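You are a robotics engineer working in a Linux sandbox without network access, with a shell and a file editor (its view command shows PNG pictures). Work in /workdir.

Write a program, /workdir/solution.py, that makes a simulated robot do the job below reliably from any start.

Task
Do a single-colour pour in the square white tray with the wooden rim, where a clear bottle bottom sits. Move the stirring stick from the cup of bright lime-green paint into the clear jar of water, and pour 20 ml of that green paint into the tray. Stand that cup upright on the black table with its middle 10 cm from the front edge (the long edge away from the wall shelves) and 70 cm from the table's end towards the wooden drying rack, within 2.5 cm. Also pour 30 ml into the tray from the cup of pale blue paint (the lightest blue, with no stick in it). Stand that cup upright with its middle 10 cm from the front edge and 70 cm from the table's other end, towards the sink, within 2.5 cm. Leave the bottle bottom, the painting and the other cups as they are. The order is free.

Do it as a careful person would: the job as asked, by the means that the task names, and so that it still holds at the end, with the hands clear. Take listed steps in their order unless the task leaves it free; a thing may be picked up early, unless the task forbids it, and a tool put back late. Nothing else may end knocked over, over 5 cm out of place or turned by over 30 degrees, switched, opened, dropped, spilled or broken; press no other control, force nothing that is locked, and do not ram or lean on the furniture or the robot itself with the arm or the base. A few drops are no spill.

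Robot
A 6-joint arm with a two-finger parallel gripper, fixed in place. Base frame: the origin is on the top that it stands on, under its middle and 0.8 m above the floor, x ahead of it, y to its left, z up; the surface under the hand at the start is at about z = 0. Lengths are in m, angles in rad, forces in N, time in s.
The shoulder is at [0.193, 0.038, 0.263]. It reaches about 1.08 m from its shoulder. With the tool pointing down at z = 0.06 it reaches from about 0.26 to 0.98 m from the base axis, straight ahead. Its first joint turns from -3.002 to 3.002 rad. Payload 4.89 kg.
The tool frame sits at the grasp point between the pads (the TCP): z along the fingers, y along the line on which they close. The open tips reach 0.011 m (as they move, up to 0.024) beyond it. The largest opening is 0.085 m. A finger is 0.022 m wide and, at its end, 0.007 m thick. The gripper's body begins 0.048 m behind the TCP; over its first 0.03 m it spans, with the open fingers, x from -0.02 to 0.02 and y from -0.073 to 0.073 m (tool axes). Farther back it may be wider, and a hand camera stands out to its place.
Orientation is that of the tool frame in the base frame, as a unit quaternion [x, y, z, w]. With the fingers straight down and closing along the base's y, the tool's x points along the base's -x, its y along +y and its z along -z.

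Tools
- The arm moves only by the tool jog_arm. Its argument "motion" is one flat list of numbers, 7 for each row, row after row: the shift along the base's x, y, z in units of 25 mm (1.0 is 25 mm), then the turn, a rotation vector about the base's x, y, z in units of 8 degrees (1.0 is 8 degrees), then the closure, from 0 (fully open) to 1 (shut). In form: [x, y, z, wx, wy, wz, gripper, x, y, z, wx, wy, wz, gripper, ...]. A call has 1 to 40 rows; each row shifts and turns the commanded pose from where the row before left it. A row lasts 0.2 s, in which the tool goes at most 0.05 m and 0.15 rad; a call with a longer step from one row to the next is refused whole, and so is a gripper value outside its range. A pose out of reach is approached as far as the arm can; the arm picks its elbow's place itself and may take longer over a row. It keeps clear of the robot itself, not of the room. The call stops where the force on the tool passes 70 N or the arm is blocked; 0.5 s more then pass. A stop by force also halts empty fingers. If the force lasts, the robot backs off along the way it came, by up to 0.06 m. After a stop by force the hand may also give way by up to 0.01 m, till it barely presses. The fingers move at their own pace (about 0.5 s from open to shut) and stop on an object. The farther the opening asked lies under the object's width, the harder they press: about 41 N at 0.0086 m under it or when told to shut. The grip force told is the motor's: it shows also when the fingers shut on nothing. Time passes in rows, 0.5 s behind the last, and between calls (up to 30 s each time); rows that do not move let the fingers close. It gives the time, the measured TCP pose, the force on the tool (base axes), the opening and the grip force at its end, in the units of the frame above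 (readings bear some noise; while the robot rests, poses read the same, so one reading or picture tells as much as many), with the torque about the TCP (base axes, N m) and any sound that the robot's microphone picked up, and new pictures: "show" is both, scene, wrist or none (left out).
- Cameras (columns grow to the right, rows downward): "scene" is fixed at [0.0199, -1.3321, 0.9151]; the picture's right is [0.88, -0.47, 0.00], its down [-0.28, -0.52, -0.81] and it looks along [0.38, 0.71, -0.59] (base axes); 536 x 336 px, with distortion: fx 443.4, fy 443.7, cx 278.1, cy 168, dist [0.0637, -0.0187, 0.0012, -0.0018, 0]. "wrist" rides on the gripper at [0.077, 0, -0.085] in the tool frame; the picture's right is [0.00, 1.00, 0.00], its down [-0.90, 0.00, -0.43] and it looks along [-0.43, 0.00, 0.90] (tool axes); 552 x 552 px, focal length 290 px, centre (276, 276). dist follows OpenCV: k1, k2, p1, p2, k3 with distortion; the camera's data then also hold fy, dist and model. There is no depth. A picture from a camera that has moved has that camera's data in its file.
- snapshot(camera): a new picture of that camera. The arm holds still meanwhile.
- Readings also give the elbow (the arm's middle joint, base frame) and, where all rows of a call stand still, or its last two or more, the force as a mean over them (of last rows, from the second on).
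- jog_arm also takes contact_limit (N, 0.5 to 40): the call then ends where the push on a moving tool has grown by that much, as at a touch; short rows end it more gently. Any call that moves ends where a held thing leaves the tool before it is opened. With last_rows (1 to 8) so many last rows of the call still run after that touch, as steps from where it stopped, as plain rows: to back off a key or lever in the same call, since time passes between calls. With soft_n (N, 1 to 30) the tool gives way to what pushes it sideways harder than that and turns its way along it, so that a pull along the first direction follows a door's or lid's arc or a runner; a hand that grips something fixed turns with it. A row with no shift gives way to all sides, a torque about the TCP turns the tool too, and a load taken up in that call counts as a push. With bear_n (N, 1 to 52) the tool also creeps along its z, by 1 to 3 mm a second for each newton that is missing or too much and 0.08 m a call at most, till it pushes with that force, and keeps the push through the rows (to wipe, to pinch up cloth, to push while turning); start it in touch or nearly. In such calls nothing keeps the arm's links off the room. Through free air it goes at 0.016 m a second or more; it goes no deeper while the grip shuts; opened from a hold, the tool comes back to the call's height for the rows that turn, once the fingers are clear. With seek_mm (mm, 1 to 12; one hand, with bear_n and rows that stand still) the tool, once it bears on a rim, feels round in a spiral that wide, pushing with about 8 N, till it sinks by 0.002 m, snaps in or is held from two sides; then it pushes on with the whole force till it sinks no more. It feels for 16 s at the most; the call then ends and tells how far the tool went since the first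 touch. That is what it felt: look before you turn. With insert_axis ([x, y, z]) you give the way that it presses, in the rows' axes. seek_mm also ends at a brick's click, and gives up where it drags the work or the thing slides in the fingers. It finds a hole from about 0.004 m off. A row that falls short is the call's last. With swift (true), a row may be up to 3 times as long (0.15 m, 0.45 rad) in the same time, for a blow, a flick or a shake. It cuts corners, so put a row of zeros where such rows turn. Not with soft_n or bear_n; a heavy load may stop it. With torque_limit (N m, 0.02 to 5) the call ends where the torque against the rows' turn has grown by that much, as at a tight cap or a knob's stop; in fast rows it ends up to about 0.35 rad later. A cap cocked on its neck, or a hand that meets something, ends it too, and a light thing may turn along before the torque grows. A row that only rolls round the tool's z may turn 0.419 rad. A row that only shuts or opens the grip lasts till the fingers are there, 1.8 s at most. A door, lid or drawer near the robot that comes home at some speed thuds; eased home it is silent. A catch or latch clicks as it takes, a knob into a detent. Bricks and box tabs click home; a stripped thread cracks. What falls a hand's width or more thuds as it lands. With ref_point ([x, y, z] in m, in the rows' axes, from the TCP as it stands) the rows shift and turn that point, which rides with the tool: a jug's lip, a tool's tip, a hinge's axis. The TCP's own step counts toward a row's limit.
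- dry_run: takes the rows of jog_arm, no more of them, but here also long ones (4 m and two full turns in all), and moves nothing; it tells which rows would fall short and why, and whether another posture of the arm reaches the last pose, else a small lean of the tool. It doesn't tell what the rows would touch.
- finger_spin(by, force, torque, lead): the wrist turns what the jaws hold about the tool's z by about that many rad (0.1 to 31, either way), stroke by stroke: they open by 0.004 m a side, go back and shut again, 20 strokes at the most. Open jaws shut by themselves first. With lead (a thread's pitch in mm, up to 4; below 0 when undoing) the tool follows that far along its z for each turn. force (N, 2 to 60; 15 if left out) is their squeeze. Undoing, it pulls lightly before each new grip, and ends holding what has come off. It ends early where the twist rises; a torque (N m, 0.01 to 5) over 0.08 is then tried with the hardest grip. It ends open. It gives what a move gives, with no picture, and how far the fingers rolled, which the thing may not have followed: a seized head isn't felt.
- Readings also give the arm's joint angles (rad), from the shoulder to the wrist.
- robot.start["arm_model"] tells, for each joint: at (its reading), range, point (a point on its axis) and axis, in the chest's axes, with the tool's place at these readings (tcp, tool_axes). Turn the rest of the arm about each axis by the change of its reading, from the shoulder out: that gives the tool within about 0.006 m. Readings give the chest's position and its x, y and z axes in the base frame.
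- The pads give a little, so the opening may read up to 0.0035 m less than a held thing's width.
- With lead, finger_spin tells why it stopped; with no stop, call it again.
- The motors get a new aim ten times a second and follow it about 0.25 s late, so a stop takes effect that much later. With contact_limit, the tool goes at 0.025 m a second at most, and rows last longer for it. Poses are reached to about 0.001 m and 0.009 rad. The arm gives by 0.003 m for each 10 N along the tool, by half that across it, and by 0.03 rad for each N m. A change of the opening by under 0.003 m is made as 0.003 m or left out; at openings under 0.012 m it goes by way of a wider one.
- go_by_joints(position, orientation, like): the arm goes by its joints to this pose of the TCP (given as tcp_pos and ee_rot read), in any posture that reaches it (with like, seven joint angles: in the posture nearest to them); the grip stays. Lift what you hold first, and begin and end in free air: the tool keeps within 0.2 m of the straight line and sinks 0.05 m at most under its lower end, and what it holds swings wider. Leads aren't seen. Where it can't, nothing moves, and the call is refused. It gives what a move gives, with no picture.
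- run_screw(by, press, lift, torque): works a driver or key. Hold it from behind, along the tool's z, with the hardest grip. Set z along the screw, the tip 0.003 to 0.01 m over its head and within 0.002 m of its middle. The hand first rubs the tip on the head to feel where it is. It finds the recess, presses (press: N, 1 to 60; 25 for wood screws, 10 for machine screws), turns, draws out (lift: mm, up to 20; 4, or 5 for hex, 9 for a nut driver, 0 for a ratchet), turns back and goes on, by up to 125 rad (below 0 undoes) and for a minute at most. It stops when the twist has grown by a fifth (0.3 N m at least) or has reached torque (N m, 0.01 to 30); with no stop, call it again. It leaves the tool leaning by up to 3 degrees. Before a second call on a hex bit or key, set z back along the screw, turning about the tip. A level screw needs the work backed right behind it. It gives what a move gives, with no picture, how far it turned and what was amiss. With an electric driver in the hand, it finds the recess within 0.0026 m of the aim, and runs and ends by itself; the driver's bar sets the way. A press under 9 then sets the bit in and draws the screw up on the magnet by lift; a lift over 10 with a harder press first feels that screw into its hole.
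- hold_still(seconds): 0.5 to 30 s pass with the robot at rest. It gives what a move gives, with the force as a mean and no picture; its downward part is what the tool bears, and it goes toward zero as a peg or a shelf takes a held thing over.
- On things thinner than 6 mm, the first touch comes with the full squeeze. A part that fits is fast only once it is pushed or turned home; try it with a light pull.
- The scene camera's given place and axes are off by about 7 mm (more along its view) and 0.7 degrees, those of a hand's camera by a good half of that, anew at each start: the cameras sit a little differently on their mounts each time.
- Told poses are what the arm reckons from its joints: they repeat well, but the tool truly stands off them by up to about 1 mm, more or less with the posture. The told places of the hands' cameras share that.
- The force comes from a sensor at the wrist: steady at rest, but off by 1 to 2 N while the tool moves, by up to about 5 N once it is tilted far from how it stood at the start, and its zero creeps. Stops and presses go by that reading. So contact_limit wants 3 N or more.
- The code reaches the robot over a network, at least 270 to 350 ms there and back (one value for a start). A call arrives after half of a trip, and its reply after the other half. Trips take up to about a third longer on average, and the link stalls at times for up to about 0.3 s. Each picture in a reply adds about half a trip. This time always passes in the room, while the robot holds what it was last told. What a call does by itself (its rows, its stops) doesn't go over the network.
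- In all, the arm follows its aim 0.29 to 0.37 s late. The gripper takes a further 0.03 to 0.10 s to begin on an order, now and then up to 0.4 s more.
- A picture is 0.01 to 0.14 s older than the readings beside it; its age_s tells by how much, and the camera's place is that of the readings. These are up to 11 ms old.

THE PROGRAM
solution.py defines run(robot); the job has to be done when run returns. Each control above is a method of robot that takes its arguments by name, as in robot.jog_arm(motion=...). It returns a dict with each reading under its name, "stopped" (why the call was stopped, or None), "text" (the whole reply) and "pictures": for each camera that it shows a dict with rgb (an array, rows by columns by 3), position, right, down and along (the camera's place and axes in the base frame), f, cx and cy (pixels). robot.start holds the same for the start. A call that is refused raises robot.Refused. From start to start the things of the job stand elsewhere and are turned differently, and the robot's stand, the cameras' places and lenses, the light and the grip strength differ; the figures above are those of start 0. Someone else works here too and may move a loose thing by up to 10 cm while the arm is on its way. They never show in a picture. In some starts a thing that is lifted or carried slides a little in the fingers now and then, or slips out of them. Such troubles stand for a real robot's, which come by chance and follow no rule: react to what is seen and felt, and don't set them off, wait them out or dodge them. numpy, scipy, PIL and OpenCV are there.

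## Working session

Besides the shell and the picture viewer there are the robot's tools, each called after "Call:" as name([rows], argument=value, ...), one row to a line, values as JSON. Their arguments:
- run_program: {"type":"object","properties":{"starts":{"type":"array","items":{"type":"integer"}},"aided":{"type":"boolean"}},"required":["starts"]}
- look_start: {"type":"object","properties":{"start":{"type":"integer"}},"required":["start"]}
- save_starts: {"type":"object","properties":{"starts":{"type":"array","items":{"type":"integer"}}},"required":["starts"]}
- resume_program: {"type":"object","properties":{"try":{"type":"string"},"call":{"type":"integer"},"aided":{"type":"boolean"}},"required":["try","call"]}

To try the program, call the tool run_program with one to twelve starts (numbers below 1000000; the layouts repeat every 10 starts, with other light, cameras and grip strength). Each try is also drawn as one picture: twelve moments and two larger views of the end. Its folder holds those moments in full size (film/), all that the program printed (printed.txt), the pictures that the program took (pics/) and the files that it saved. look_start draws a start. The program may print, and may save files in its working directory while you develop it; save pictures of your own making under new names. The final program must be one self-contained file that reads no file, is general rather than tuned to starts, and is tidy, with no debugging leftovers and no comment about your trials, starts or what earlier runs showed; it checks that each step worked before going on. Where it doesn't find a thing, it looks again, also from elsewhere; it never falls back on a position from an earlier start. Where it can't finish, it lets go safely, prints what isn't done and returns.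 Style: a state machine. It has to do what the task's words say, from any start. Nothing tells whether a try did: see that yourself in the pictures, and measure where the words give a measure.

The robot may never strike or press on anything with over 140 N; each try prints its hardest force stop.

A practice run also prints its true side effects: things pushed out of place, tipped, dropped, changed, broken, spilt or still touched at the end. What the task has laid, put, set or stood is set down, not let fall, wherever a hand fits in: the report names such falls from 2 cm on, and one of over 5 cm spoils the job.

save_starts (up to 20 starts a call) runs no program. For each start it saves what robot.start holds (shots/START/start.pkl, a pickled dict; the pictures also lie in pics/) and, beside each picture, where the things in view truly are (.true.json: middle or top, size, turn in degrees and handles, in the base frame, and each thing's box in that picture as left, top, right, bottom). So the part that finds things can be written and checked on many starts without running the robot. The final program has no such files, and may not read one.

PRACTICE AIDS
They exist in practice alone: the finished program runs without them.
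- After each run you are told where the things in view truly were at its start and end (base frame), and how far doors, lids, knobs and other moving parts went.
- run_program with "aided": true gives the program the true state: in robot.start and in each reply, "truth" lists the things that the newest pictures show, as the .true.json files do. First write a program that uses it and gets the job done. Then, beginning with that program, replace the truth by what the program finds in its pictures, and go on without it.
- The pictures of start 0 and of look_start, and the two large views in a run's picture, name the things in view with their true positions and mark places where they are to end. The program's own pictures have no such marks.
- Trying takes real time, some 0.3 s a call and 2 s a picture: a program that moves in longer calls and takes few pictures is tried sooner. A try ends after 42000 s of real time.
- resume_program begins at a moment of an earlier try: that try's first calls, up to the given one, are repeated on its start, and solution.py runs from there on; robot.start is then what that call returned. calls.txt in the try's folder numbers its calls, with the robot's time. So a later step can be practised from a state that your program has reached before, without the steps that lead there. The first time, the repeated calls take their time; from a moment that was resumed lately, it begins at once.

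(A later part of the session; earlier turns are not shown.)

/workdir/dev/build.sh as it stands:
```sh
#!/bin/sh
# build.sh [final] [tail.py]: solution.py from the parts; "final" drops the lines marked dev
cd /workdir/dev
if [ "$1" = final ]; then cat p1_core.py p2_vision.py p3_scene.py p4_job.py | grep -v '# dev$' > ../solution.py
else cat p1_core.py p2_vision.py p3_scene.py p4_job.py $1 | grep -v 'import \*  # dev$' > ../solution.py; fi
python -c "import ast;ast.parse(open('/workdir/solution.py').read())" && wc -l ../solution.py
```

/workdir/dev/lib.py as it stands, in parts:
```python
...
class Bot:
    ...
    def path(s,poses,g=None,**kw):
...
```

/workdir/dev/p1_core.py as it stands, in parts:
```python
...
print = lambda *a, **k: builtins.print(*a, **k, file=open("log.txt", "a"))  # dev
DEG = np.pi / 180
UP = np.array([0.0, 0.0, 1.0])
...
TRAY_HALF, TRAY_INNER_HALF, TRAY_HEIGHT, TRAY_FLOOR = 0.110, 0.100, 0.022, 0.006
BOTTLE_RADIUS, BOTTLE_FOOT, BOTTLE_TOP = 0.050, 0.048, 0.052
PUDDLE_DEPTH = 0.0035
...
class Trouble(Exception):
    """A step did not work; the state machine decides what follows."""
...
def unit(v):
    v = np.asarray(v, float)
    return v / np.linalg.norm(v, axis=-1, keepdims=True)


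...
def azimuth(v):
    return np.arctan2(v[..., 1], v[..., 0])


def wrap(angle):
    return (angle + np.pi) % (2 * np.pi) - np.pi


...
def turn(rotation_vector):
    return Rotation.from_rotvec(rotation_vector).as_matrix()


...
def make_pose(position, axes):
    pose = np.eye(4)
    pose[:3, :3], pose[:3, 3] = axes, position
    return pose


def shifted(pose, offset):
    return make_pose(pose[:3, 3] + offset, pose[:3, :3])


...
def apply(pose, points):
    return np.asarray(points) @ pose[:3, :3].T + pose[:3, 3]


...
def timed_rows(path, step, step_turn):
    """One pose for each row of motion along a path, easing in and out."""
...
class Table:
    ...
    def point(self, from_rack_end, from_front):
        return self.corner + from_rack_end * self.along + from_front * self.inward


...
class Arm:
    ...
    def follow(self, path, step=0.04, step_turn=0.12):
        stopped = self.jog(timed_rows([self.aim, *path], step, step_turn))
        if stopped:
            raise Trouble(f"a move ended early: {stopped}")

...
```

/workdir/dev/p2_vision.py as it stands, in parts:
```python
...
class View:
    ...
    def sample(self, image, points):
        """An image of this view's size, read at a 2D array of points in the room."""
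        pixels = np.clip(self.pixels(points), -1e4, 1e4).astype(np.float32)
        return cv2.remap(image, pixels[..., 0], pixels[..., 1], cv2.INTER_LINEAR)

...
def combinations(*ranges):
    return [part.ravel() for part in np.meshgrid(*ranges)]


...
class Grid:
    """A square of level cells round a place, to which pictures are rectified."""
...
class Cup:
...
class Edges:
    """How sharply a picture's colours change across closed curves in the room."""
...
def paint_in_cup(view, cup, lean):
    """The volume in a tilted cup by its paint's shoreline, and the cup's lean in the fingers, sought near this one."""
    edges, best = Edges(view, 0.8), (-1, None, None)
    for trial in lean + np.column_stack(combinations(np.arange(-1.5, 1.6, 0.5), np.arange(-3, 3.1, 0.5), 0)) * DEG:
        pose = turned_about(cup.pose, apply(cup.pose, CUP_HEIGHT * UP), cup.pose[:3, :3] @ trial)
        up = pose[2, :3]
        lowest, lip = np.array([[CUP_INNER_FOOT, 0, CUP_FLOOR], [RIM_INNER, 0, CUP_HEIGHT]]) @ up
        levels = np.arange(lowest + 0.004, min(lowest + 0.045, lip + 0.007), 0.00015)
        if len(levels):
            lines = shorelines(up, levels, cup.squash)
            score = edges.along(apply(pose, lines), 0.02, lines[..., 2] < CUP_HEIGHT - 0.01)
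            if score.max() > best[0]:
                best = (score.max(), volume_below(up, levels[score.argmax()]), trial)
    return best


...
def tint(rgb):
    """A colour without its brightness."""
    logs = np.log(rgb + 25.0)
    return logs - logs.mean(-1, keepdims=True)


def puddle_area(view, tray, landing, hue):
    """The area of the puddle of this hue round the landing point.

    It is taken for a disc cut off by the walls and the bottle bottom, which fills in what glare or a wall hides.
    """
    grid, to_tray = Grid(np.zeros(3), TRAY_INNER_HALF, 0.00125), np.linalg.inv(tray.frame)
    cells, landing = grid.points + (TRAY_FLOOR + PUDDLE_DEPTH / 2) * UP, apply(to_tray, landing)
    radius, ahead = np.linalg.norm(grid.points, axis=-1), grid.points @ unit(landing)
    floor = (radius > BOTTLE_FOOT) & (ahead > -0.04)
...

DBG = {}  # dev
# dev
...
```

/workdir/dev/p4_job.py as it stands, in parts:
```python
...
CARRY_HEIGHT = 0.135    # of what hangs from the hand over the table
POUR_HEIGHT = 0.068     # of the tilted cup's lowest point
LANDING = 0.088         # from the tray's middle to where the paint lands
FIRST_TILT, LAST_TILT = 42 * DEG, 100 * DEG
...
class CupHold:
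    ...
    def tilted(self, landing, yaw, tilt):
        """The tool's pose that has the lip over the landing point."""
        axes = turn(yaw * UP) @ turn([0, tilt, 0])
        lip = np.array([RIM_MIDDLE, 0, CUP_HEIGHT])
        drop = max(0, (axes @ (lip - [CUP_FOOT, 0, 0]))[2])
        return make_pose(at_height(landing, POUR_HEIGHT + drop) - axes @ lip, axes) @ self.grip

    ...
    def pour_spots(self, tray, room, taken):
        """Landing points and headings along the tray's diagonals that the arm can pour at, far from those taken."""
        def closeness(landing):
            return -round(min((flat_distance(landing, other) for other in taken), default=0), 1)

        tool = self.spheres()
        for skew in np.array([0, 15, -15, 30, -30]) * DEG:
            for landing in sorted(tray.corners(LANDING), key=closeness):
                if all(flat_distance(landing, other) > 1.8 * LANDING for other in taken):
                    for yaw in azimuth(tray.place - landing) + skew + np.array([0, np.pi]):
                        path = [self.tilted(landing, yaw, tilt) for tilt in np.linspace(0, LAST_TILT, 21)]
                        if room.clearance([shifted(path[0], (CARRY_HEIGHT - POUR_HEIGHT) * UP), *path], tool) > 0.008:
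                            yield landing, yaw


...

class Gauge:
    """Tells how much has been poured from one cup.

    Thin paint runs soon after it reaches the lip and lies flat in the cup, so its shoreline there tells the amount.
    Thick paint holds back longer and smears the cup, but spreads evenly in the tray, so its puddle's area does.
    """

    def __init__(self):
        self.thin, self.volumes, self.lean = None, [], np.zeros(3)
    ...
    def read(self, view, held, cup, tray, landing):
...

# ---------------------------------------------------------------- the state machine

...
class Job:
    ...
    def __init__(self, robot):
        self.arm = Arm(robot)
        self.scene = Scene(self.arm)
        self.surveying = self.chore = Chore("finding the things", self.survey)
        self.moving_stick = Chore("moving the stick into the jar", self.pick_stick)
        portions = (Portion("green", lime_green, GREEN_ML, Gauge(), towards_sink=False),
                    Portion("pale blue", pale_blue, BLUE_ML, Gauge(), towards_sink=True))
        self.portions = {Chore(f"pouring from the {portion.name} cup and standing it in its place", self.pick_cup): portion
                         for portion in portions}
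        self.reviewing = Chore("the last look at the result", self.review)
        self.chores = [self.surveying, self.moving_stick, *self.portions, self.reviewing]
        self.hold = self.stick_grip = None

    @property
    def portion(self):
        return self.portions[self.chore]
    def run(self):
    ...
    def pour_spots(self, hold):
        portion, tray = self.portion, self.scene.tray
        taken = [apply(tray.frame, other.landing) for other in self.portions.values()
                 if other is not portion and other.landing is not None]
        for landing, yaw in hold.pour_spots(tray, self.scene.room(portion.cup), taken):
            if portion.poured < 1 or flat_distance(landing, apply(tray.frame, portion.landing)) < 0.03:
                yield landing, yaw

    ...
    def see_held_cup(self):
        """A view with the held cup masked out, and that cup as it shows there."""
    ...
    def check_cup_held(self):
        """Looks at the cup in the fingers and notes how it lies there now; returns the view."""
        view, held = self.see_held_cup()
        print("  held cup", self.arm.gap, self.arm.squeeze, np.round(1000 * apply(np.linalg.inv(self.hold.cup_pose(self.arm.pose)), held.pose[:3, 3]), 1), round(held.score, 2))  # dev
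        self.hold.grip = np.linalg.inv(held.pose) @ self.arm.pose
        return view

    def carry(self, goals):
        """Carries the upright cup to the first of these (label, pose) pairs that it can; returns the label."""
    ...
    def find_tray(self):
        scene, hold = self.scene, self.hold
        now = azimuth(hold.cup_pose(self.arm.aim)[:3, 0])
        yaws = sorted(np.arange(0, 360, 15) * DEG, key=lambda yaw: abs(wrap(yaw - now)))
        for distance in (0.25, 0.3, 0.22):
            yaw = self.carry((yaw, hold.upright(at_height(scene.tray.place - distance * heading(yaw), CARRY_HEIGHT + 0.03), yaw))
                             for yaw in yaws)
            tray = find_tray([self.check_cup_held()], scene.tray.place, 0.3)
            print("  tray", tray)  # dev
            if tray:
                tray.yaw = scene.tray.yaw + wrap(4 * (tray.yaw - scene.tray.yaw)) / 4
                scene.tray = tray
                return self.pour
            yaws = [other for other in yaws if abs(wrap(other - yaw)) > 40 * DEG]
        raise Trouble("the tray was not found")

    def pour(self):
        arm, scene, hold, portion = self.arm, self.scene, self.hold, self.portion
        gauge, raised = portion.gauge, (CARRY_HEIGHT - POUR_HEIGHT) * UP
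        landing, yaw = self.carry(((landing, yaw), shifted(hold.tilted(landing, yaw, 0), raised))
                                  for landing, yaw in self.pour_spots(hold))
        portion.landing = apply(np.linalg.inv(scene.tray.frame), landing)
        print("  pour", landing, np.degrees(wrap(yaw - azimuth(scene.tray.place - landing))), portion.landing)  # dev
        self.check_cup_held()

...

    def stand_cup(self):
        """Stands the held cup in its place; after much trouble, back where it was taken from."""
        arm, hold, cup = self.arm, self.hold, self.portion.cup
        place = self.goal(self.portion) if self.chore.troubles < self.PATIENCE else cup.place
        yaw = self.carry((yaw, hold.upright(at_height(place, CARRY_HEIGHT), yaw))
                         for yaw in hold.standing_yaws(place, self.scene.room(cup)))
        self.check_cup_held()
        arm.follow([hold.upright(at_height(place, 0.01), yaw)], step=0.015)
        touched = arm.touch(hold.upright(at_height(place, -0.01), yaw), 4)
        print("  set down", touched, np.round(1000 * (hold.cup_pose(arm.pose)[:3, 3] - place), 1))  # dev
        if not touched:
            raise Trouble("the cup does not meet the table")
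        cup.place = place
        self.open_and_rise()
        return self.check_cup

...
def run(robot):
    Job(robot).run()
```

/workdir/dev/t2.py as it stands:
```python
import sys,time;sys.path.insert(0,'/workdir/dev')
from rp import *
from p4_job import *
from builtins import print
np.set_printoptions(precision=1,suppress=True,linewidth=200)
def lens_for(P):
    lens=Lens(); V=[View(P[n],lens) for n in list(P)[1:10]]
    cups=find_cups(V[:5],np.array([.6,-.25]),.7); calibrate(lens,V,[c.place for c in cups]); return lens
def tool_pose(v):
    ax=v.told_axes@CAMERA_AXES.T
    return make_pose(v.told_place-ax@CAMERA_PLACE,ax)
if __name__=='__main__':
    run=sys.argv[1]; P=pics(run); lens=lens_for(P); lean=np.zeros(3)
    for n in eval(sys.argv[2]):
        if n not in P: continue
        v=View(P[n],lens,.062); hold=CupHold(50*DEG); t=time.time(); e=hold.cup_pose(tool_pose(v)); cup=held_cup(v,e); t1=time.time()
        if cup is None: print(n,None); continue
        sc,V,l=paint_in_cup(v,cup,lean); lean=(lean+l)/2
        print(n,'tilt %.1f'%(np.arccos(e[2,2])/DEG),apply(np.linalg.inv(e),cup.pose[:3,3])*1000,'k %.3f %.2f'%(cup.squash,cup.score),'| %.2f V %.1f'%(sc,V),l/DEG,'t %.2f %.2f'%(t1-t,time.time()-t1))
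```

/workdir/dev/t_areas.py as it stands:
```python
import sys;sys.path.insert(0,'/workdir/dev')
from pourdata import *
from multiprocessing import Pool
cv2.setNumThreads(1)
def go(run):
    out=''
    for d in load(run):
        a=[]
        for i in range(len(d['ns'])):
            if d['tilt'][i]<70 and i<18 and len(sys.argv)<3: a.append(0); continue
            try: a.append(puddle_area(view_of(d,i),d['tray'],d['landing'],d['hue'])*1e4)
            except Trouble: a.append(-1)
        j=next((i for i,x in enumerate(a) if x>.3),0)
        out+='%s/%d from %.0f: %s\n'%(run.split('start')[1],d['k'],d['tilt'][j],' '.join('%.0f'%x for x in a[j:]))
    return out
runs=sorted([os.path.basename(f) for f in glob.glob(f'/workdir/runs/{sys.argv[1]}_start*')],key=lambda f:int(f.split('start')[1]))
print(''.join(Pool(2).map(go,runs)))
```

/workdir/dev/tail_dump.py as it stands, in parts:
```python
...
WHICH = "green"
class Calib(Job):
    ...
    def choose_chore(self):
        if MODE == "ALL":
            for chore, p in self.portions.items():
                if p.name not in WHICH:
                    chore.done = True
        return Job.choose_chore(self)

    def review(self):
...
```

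View /workdir/pics/a.png

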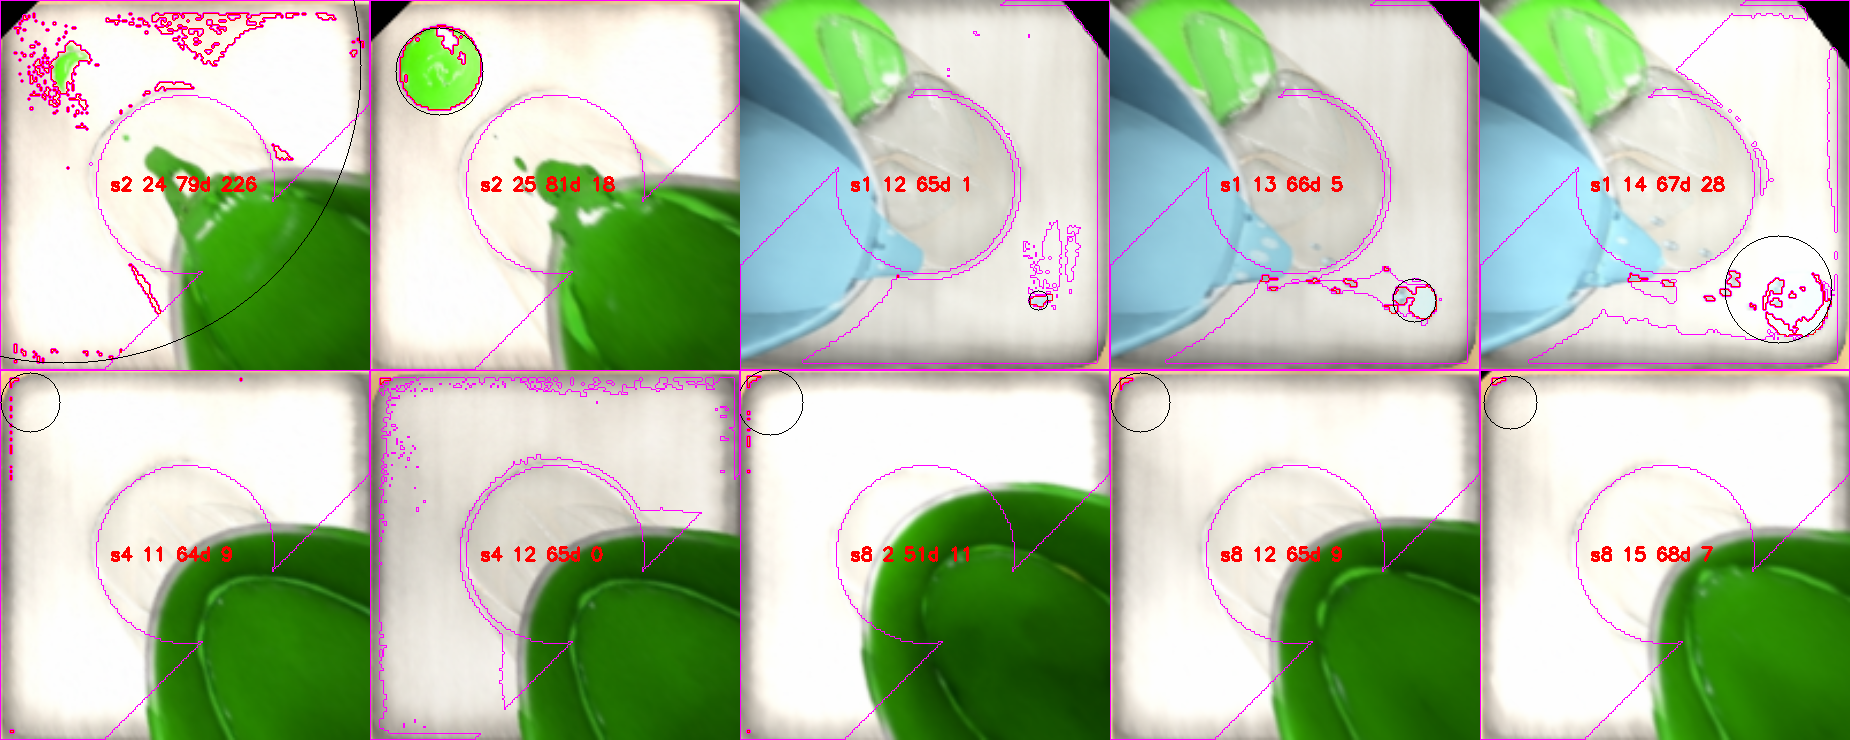

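```bash
cd /workdir; python - <<'E'
import re
p='dev/p2_vision.py'; s=open(p).read()
old=s[s.index("def puddle_area"):s.index("DBG = {}")]
new='''def paint_votes(rgb, shown, bare, cup):
    """For each cell of the tray's floor: 1 where the cup's paint lies, down to -0.5 where it surely doesn't."""
    colour = cv2.cvtColor(np.float32([[[cup.hue, cup.saturation, 200]]]), cv2.COLOR_HSV2RGB)[0, 0]
    strength, absorbed = tint(rgb) @ unit(tint(colour)), rgb[..., colour.argmin()]
    cast = np.percentile(strength[bare], 40)
    strength -= max(cast, cast / 2)     # the floor's bright parts lose some of their colour cast
    least = max(0.035, 0.11 * np.linalg.norm(tint(colour)), 0.2 * np.percentile(strength[shown], 98))
    paint = cv2.medianBlur((shown & (strength > least) & (absorbed < 250)).astype(np.uint8), 3)
    enclosed = cv2.morphologyEx(paint, cv2.MORPH_CLOSE, cv2.getStructuringElement(cv2.MORPH_ELLIPSE, (35, 35)), borderValue=0)
    bleached = (strength > 0.01) | (absorbed > 244)
    return np.select([paint > 0, ~shown | (enclosed > 0), bleached], [1.0, -0.02, -0.1], -0.5)


def puddle_area(view, tray, landing, cup):
    """The area of the puddle of this cup's paint round the landing point.

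    It is taken for a disc cut off by the walls and the bottle bottom, which fills in what glare or a wall hides.
    """
    grid, to_tray = Grid(np.zeros(3), TRAY_INNER_HALF, 0.00125), np.linalg.inv(tray.frame)
    cells, landing = grid.points + (TRAY_FLOOR + PUDDLE_DEPTH / 2) * UP, apply(to_tray, landing)
    radius, ahead = np.linalg.norm(grid.points, axis=-1), grid.points @ unit(landing)
    floor = (radius > BOTTLE_FOOT) & (ahead > -0.04)
    sight = apply(to_tray, view.place) - cells
    at_rim = cells + sight * (TRAY_HEIGHT - cells[..., 2:]) / sight[..., 2:]
    rgb = view.sample(cv2.GaussianBlur(view.rgb, (0, 0), 0.8), apply(tray.frame, cells))
    shown = (floor & (view.sample(view.open, apply(tray.frame, cells)) > 0.99) & (radius > BOTTLE_FOOT + 0.004)
             & (np.maximum(np.abs(at_rim), np.abs(cells))[..., :2].max(-1) < TRAY_INNER_HALF - 0.003))
    bare = shown & (ahead < 0.01)
    if bare.sum() < 100:
        raise Trouble("the tray's floor does not show")
    votes = paint_votes(rgb, shown, bare, cup)[floor]
    x, y = (cells[floor] - landing)[:, :2].T
    best, count = 20, 0
    for dx, dy in zip(*combinations(*[np.arange(-0.021, 0.022, 0.003)] * 2)):
        rings = (np.hypot(x - dx, y - dy) / 0.00025).astype(int)
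        score = np.cumsum(np.bincount(rings, votes))
        if score.max() > best:
            best, count = score.max(), np.sum(rings <= score.argmax())
            DBG.update(best=(best, count, score.argmax() * 0.00025, np.array([dx, dy])))  # dev
    DBG.update(votes=votes, floor=floor, rgb=rgb, landing=landing, **({} if count else dict(best=(0, 0, 0))))  # dev
    return count * grid.cell ** 2


'''
s=s.replace(old,new); open(p,'w').write(s)
p='dev/pourdata.py'; s=open(p).read()
s=s.replace("""hue=float(re.findall(r'  cup Cup.*?hue=([\\d.]+)',before)[-1])""","""hue=Cup(None,*map(float,re.findall(r'  cup Cup.*?hue=([\\d.]+), saturation=([\\d.]+)',before)[-1]),0)""")
open(p,'w').write(s)
E
time OMP_NUM_THREADS=1 python dev/t_areas.py 019 all
```

```text
0/0 from 73: 4 21 31 38 42 46 50 54 58 61 65 67 67
0/1 from 73: 4 26 42 51 55 59 63 67 68 71 73 75 77 80 82 84 86 89 89
1/0 from 73: 10 20 27 35 38 45 48 52 56 60 65 65 66
1/1 from 65: 1 4 10 20 24 29 35 40 48 48 49 57 58 62 63 64 69 70 70 69 72 72 72 73 75 75 74 55 79 79 79
2/0 from 79: 4 18 29 35 40 44 45 48 51 53 55 58 62 63
2/1 from 76: 14 33 49 60 63 66 67 69 70 70 72 73 75 77 78 79 80 82 83 84 85 86 88 89 91 92 93 94 94 96 97 30 98
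3/0 from 79: 7 20 30 36 40 43 47 51 54 57 59 62 60
3/1 from 73: 5 23 34 41 47 53 58 63 66 68 71 73 75 77 80 83 83
4/0 from 73: 12 23 29 33 36 41 45 57 62 65 65
4/1 from 72: 17 30 45 54 62 63 66 68 70 71 70 70 71 70 71 71 71 70 70 76 81 83 88 88 88 88 88 88 88
5/0 from 78: 1 26 37 44 47 51 54 57 60 63 62
5/1 from 73: 20 38 48 57 60 64 69 68 69 69 68 69 68 70 77 82 86 88 88
6/0 from 74: 1 14 23 28 33 36 40 46 49 51 55 59 63 65 69 70
6/1 from 73: 9 24 34 41 48 52 59 64 68 70 73 75 77 80 82 84 86 88 88
7/0 from 78: 7 12 20 26 35 39 43 47 50 52 55 58 60 64 66
7/1 from 65: 4 12 20 23 28 35 41 45 44 51 49 56 55 58 61 60 63 65 65 65 65 68 70 75 75 75 73 77 78 77
8/0 from 72: 6 16 25 33 39 46 49 54 57 61 63 63
8/1 from 81: 20 42 53 52 60 62 61 67 70 71 73 75 78 80 80 83 83 85
9/0 from 73: 13 24 29 34 40 44 48 51 55 57 62 62 65
9/1 from 74: 16 26 33 45 52 59 60 59 66 68 70 72 73 75 75 77 79 79 81 83 85 85 87 88 89 89 91 91 93 95 95 98 98 98 98 98
11/0 from 74: 13 30 37 44 49 54 57 61 63 63
11/1 from 74: 21 41 58 64 68 69 72 74 76 77 80 81 83 85 85 87 89 90 91 93 70 95 96
12/0 from 73: 10 19 26 32 36 41 45 49 54 63 69 69 70
12/1 from 75: 20 34 49 56 63 65 54 69 72 74 77 79 81 83 84 59 90 65

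real	0m37.379s
user	1m11.925s
sys	0m0.486s
```

```bash
cd /workdir; for s in 0 1 2 3 4 5 6 7 8 9 11 12; do echo -n "$s: "; grep -h "  cup Cup\|  green Cup" runs/019_start$s/log.txt | sed 's/.*Cup(place=array(\[ *\([-0-9.]\{5,6\}\)[0-9]* *, *\([-0-9.]\{5,6\}\).*/(\1 \2)/' | tr '\n' ' '; grep -h "jar again\|cup again" runs/019_start$s/log.txt | sed 's/ \+/ /g;s/\(0\.[0-9]\{3\}\)[0-9]*/\1/g' | tr '\n' ' '; echo; done; python dev/truth.py 2>/dev/null | head; ls shots
```

```text
0: (0.5637 -0.147) (0.5663 -0.151) (0.9245 -0.522)  cup again [-0.1 0.2 0. ]  jar again [-0.002 -0.002 0. ]  cup again [-0.2 0.1 0. ]  cup again [ 0.1 -0.3 0. ] 
1: (0.5636 -0.076) (0.5658 -0.080) (0.9238 -0.452)  cup again [ 0.7 -0.3 0. ]  jar again [-0.004 -0.002 0. ]  cup again [0.5 0.9 0. ]  cup again [0.2 0.9 0. ] 
2: (0.5634 -0.076) (0.5650 -0.078) (0.9242 -0.451)  cup again [ 0.4 -0.8 0. ]  jar again [-0.002 -0.002 0. ]  cup again [0.2 0.8 0. ]  cup again [-0.2 0.2 0. ] 
3: (0.5638 -0.075) (0.5647 -0.077) (0.9235 -0.451)  cup again [-0.1 -0.3 0. ]  jar again [ 1.11022302e-16 -2.00000000e-03 0.000e+00]  cup again [-0.2 0.1 0. ]  cup again [-0.2 -0. 0. ] 
4: (0.5279 -0.111) (0.5299 -0.114) (0.5314 -0.117) (0.8884 -0.487)  cup again [-0.1 -0.4 0. ]  cup again [-0.2 -0.3 0. ]  jar again [-2.00000000e-03 1.11022302e-16 0.000e+00]  cup again [-0.1 0.1 0. ]  cup again [0.4 0.9 0. ] 
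5: (0.5624 -0.076) (0.5640 -0.079) (0.9226 -0.450)  cup again [0.9 0.3 0. ]  jar again [-2.00000000e-03 1.11022302e-16 0.000e+00]  cup again [0.2 1.5 0. ]  cup again [1.2 0. 0. ] 
6: (0.5637 -0.075) (0.5655 -0.079) (0.9239 -0.450)  cup again [-0.1 0.1 0. ]  jar again [ 1.11022302e-16 -2.00000000e-03 0.000e+00]  cup again [-0.1 0.4 0. ]  cup again [-0.4 0.1 0. ] 
7: (0.5635 -0.075) (0.5655 -0.079) (0.9238 -0.451)  cup again [ 0.1 -0.3 0. ]  jar again [0.004 0.004 0. ]  cup again [ 0. -0.1 0. ]  cup again [-0.1 -0.1 0. ] 
8: (0.5622 -0.075) (0.5636 -0.077) (0.9227 -0.451)  cup again [0. 0. 0.]  jar again [1.11022302e-16 1.11022302e-16 0.000e+00]  cup again [ 0.4 -0.7 0. ]  cup again [0.9 0.2 0. ] 
9: (0.9483 -0.345) (0.9445 -0.343) (0.4281 -0.333)  cup again [-0.5 0.5 0. ]  jar again [-0.002 0.006 0. ]  cup again [-0.8 -0.1 0. ]  cup again [-0.4 0.1 0. ] 
11: (0.5633 -0.075) (0.5651 -0.078) (0.9240 -0.450)  cup again [-0.2 -0.2 0. ]  jar again [-0.004 -0.004 0. ]  cup again [-0.4 -0.5 0. ]  cup again [ 0.3 -0.7 0. ] 
12: (0.5636 -0.076) (0.5654 -0.079) (0.9241 -0.452)  cup again [-0.1 -0.5 0. ]  jar again [-4.00000000e-03 1.11022302e-16 0.000e+00]  cup again [ 0.3 -0.1 0. ]  cup again [-0.1 0.4 0. ] 
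0
1
10
11
12
13
14
15
16
17
18
19
2
3
4
5
6
7
8
9
```

```bash
cd /workdir; python - <<'E'
p='dev/p4_job.py'; s=open(p).read()
old=s[s.index("class Gauge:"):s.index("# ---------------------------------------------------------------- the state machine")]
new='''@dataclass(frozen=True)
class Manner:
    """How a paint runs from the cup."""
    pace: float         # the rate of tilting that keeps it running slowly
    after_run: float    # what still reaches the tray once the cup swings back
    lag: float          # and for how many seconds its flow adds to that
    least: float        # the least that a new start of the flow brings


THIN = Manner(pace=0.3 * DEG, after_run=0.0, lag=0.5, least=4.5)
THICK = Manner(pace=0.45 * DEG, after_run=1.5, lag=0.8, least=4.0)


class Gauge:
    """Tells how much has been poured from one cup.

    Thin paint lies flat in the tilting cup, so its shoreline there reads steadily and tells the amount.
    Thick paint smears the cup, but spreads evenly in the tray, so its puddle's area tells it.
    """

    def __init__(self):
        self.manner, self.lean = None, np.zeros(3)
        self.full_readings, self.readings = [], []

    def _in_cup(self, view, held):
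        volume, lean = paint_in_cup(view, held, self.lean)
        self.lean = np.clip((self.lean + lean) / 2, -4 * DEG, 4 * DEG)
        print(f"      level {volume:.1f} lean {np.degrees(lean[:2]).round(1)}", end="")  # dev
        return volume

    def read(self, view, held, puddle):
        """The amount poured, from a view of the held cup and the puddle's area."""
        print(f"      area {puddle * 1e4:.1f} rim {held.score:.2f}", end="")  # dev
        if self.manner is None:
            if puddle < 0.0003 or not self.full_readings:
                self.full_readings.append(self._in_cup(view, held))
                return 0.0
            scatter = np.mean(np.abs(self.full_readings - np.median(self.full_readings)))
            self.manner = THIN if scatter < 1.3 else THICK
            print(f"  thin {self.manner is THIN} scatter {scatter:.2f} full {np.median(self.full_readings):.1f}", end="")  # dev
        self.readings.append(np.median(self.full_readings) - self._in_cup(view, held) if self.manner is THIN
                             else 1e6 * PUDDLE_DEPTH * puddle)
        return float(max(self.readings[-1], np.median(self.readings[-3:])))


'''
s=s.replace(old,new)
old=s[s.index("    def pour(self):"):s.index("    def stand_cup(self):")]
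new='''    def aim_cup(self):
        """Carries the cup over a corner of the tray and tilts it as far as is sure to leave the paint inside."""
        hold = self.hold
        self.landing, self.yaw = self.carry((spot, shifted(hold.tilted(*spot, 0), RAISED)) for spot in self.pour_spots(hold))
        self.portion.landing, self.tilt = apply(np.linalg.inv(self.scene.tray.frame), self.landing), 0.0
        print("  pour", self.landing, np.degrees(wrap(self.yaw - azimuth(self.scene.tray.place - self.landing))), self.portion.landing)  # dev
        self.check_cup_held()
        self.swing(FIRST_TILT, 0.08)
        return self.pour

    def swing(self, tilt, step_turn):
        self.arm.follow([self.hold.tilted(self.landing, self.yaw, between) for between in np.linspace(self.tilt, tilt, 12)],
                        0.012, step_turn)
        self.tilt = tilt

    def measure(self):
        view, held = self.see_held_cup()
        return self.portion.gauge.read(view, held, puddle_area(view, self.scene.tray, self.landing, self.portion.cup))

    def pour(self):
        """Tilts the cup on slowly, till what is poured and what will still follow make up the amount."""
        portion, flow, span = self.portion, 0.0, 2.0
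        while self.tilt < LAST_TILT:
            manner, left = portion.gauge.manner or THICK, portion.volume - portion.poured
            if left < manner.after_run + (manner.lag + span / 2) * flow or (flow < 0.2 and left < manner.least - 1):
                break
            clock = self.arm.reading["time"]
            if portion.gauge.manner is None:
                self.swing(self.tilt + (3 if self.tilt < 53 * DEG else 1.2) * DEG, 0.15)
            else:
                self.swing(self.tilt + (flow < 1.6) * manner.pace * min(span, 2.5), 0.15)
            before, portion.poured = portion.poured, self.measure()
            span = self.arm.reading["time"] - clock
            flow = max(0.0, (portion.poured - before) / span)
            print(f"    {clock + span:.1f} tilt {np.degrees(self.tilt):.1f} poured {portion.poured:.1f} flow {flow:.2f}")  # dev
        return self.check_amount

    def check_amount(self):
        """Swings the cup back, measures once the paint has come to rest, and pours on if too little has run."""
        portion, reached, readings = self.portion, self.tilt, []
        for back in np.array([12, 14, 16, 18]) * DEG:
            self.swing(reached - back, 0.1)
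            readings.append(self.measure())
            print()  # dev
        portion.poured = float(np.median(readings[1:]))
        print("  poured", np.round(readings, 1))  # dev
        if portion.volume - portion.poured > (portion.gauge.manner or THICK).least and reached < LAST_TILT:
            self.swing(reached, 0.04)
            return self.pour
        portion.measured_out = True
        self.swing(0, 0.08)
        self.arm.follow([shifted(self.arm.aim, RAISED)], step=0.02)
        return self.stand_cup

'''
s=s.replace(old,new)
s=s.replace("                return self.pour\n            yaws","                return self.aim_cup\n            yaws")
s=s.replace("LANDING = 0.088 ","RAISED = (CARRY_HEIGHT - POUR_HEIGHT) * UP\nLANDING = 0.088 ")
s=s.replace("shifted(path[0], (CARRY_HEIGHT - POUR_HEIGHT) * UP), *path]","shifted(path[0], RAISED), *path]")
s=s.replace("        self.hold = self.stick_grip = None\n\n    @property","        self.hold = self.stick_grip = None\n        self.landing = self.yaw = self.tilt = None      # of the pour that is under way\n\n    @property")
open(p,'w').write(s)
p='dev/p2_vision.py'; s=open(p).read()
s=s.replace("edges, best = Edges(view, 0.8), (-1, None, None)","edges, best = Edges(view, 0.8), (-1, 0.0, lean)")
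s=s.replace("levels[score.argmax()]), trial)\n    return best\n","levels[score.argmax()]), trial)\n    return best[1:]\n")
open(p,'w').write(s)
E
grep -n "def follow" -A5 dev/p1_core.py; python - <<'E'
import sys;sys.path.insert(0,'/workdir/dev')
from p1_core import *
from builtins import print
a=np.eye(4); print(len(timed_rows([a,a,make_pose([0,0,0],turn([0,.014,0]))],.012,.15)), len(timed_rows([a,a,a],.012,.15)))
E
```

```text
358:    def follow(self, path, step=0.04, step_turn=0.12):
359-        stopped = self.jog(timed_rows([self.aim, *path], step, step_turn))
360-        if stopped:
361-            raise Trouble(f"a move ended early: {stopped}")
362-
363-    def touch(self, pose, force):
1 1
```

```bash
cd /workdir; cat > dev/sumlog.py <<'E'
import sys,glob,re,numpy as np
def pours(f):
    t=open(f).read(); out=[]
    for part in t.split('] aim_cup\n')[1:]:
        part=re.split(r'\] (?:stand_cup|recover)',part)[0]
        rows=[tuple(map(float,m)) for m in re.findall(r'area ([\d.]+) rim .*? ([\d.]+) tilt ([\d.]+) poured ([-\d.]+)',part)]
        out.append((part,np.array(rows),np.array(re.findall(r'area ([\d.]+) rim',part),float)))
    return out
if __name__=='__main__':
  for f in sorted(glob.glob(f'/workdir/runs/{sys.argv[1]}_start*/log.txt'),key=lambda f:int(re.findall(r'start(\d+)',f)[0])):
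    for k,(part,r,a) in enumerate(pours(f)):
        if not len(r): continue
        th=re.search(r'thin (\w+) scatter ([\d.]+) full ([\d.]+)',part); sk=re.search(r'\] (-?[\d.e-]+) \[',part)
        on=r[r[:,0]>3]
        print(re.findall(r'start(\d+)',f)[0].rjust(3),k,'dir %4.0f'%float(sk[1]),th and '%5s sc %.1f V0 %.1f'%(th[1],*map(float,th.groups()[1:])),'onset %.1f'%(on[0,2] if len(on) else 0),'| stop %.1f area %.0f p %.1f'%tuple(r[-1,[2,0,3]]),'| after',a[-4:].round(),re.findall(r'  poured (\[.*\])',part))
        if len(sys.argv)>2: print('      ',' '.join('%.0f:%.0f'%(x[2],x[0]) for x in on))
E
sed -i "s/^WHICH = .*/WHICH = \"pale blue\"/; s/^MODE = .*/MODE = \"REST\"/" dev/tail_dump.py
python - <<'E'
p='/workdir/dev/tail_dump.py'; s=open(p).read()
s=s.replace("""                if p.name not in WHICH:
                    chore.done = True
""","""                if p.name not in WHICH:
                    chore.done = True
            self.moving_stick.done |= "green" not in WHICH
""")
open(p,'w').write(s)
E
dev/build.sh tail_dump.py
```

```text
1846 ../solution.py
```

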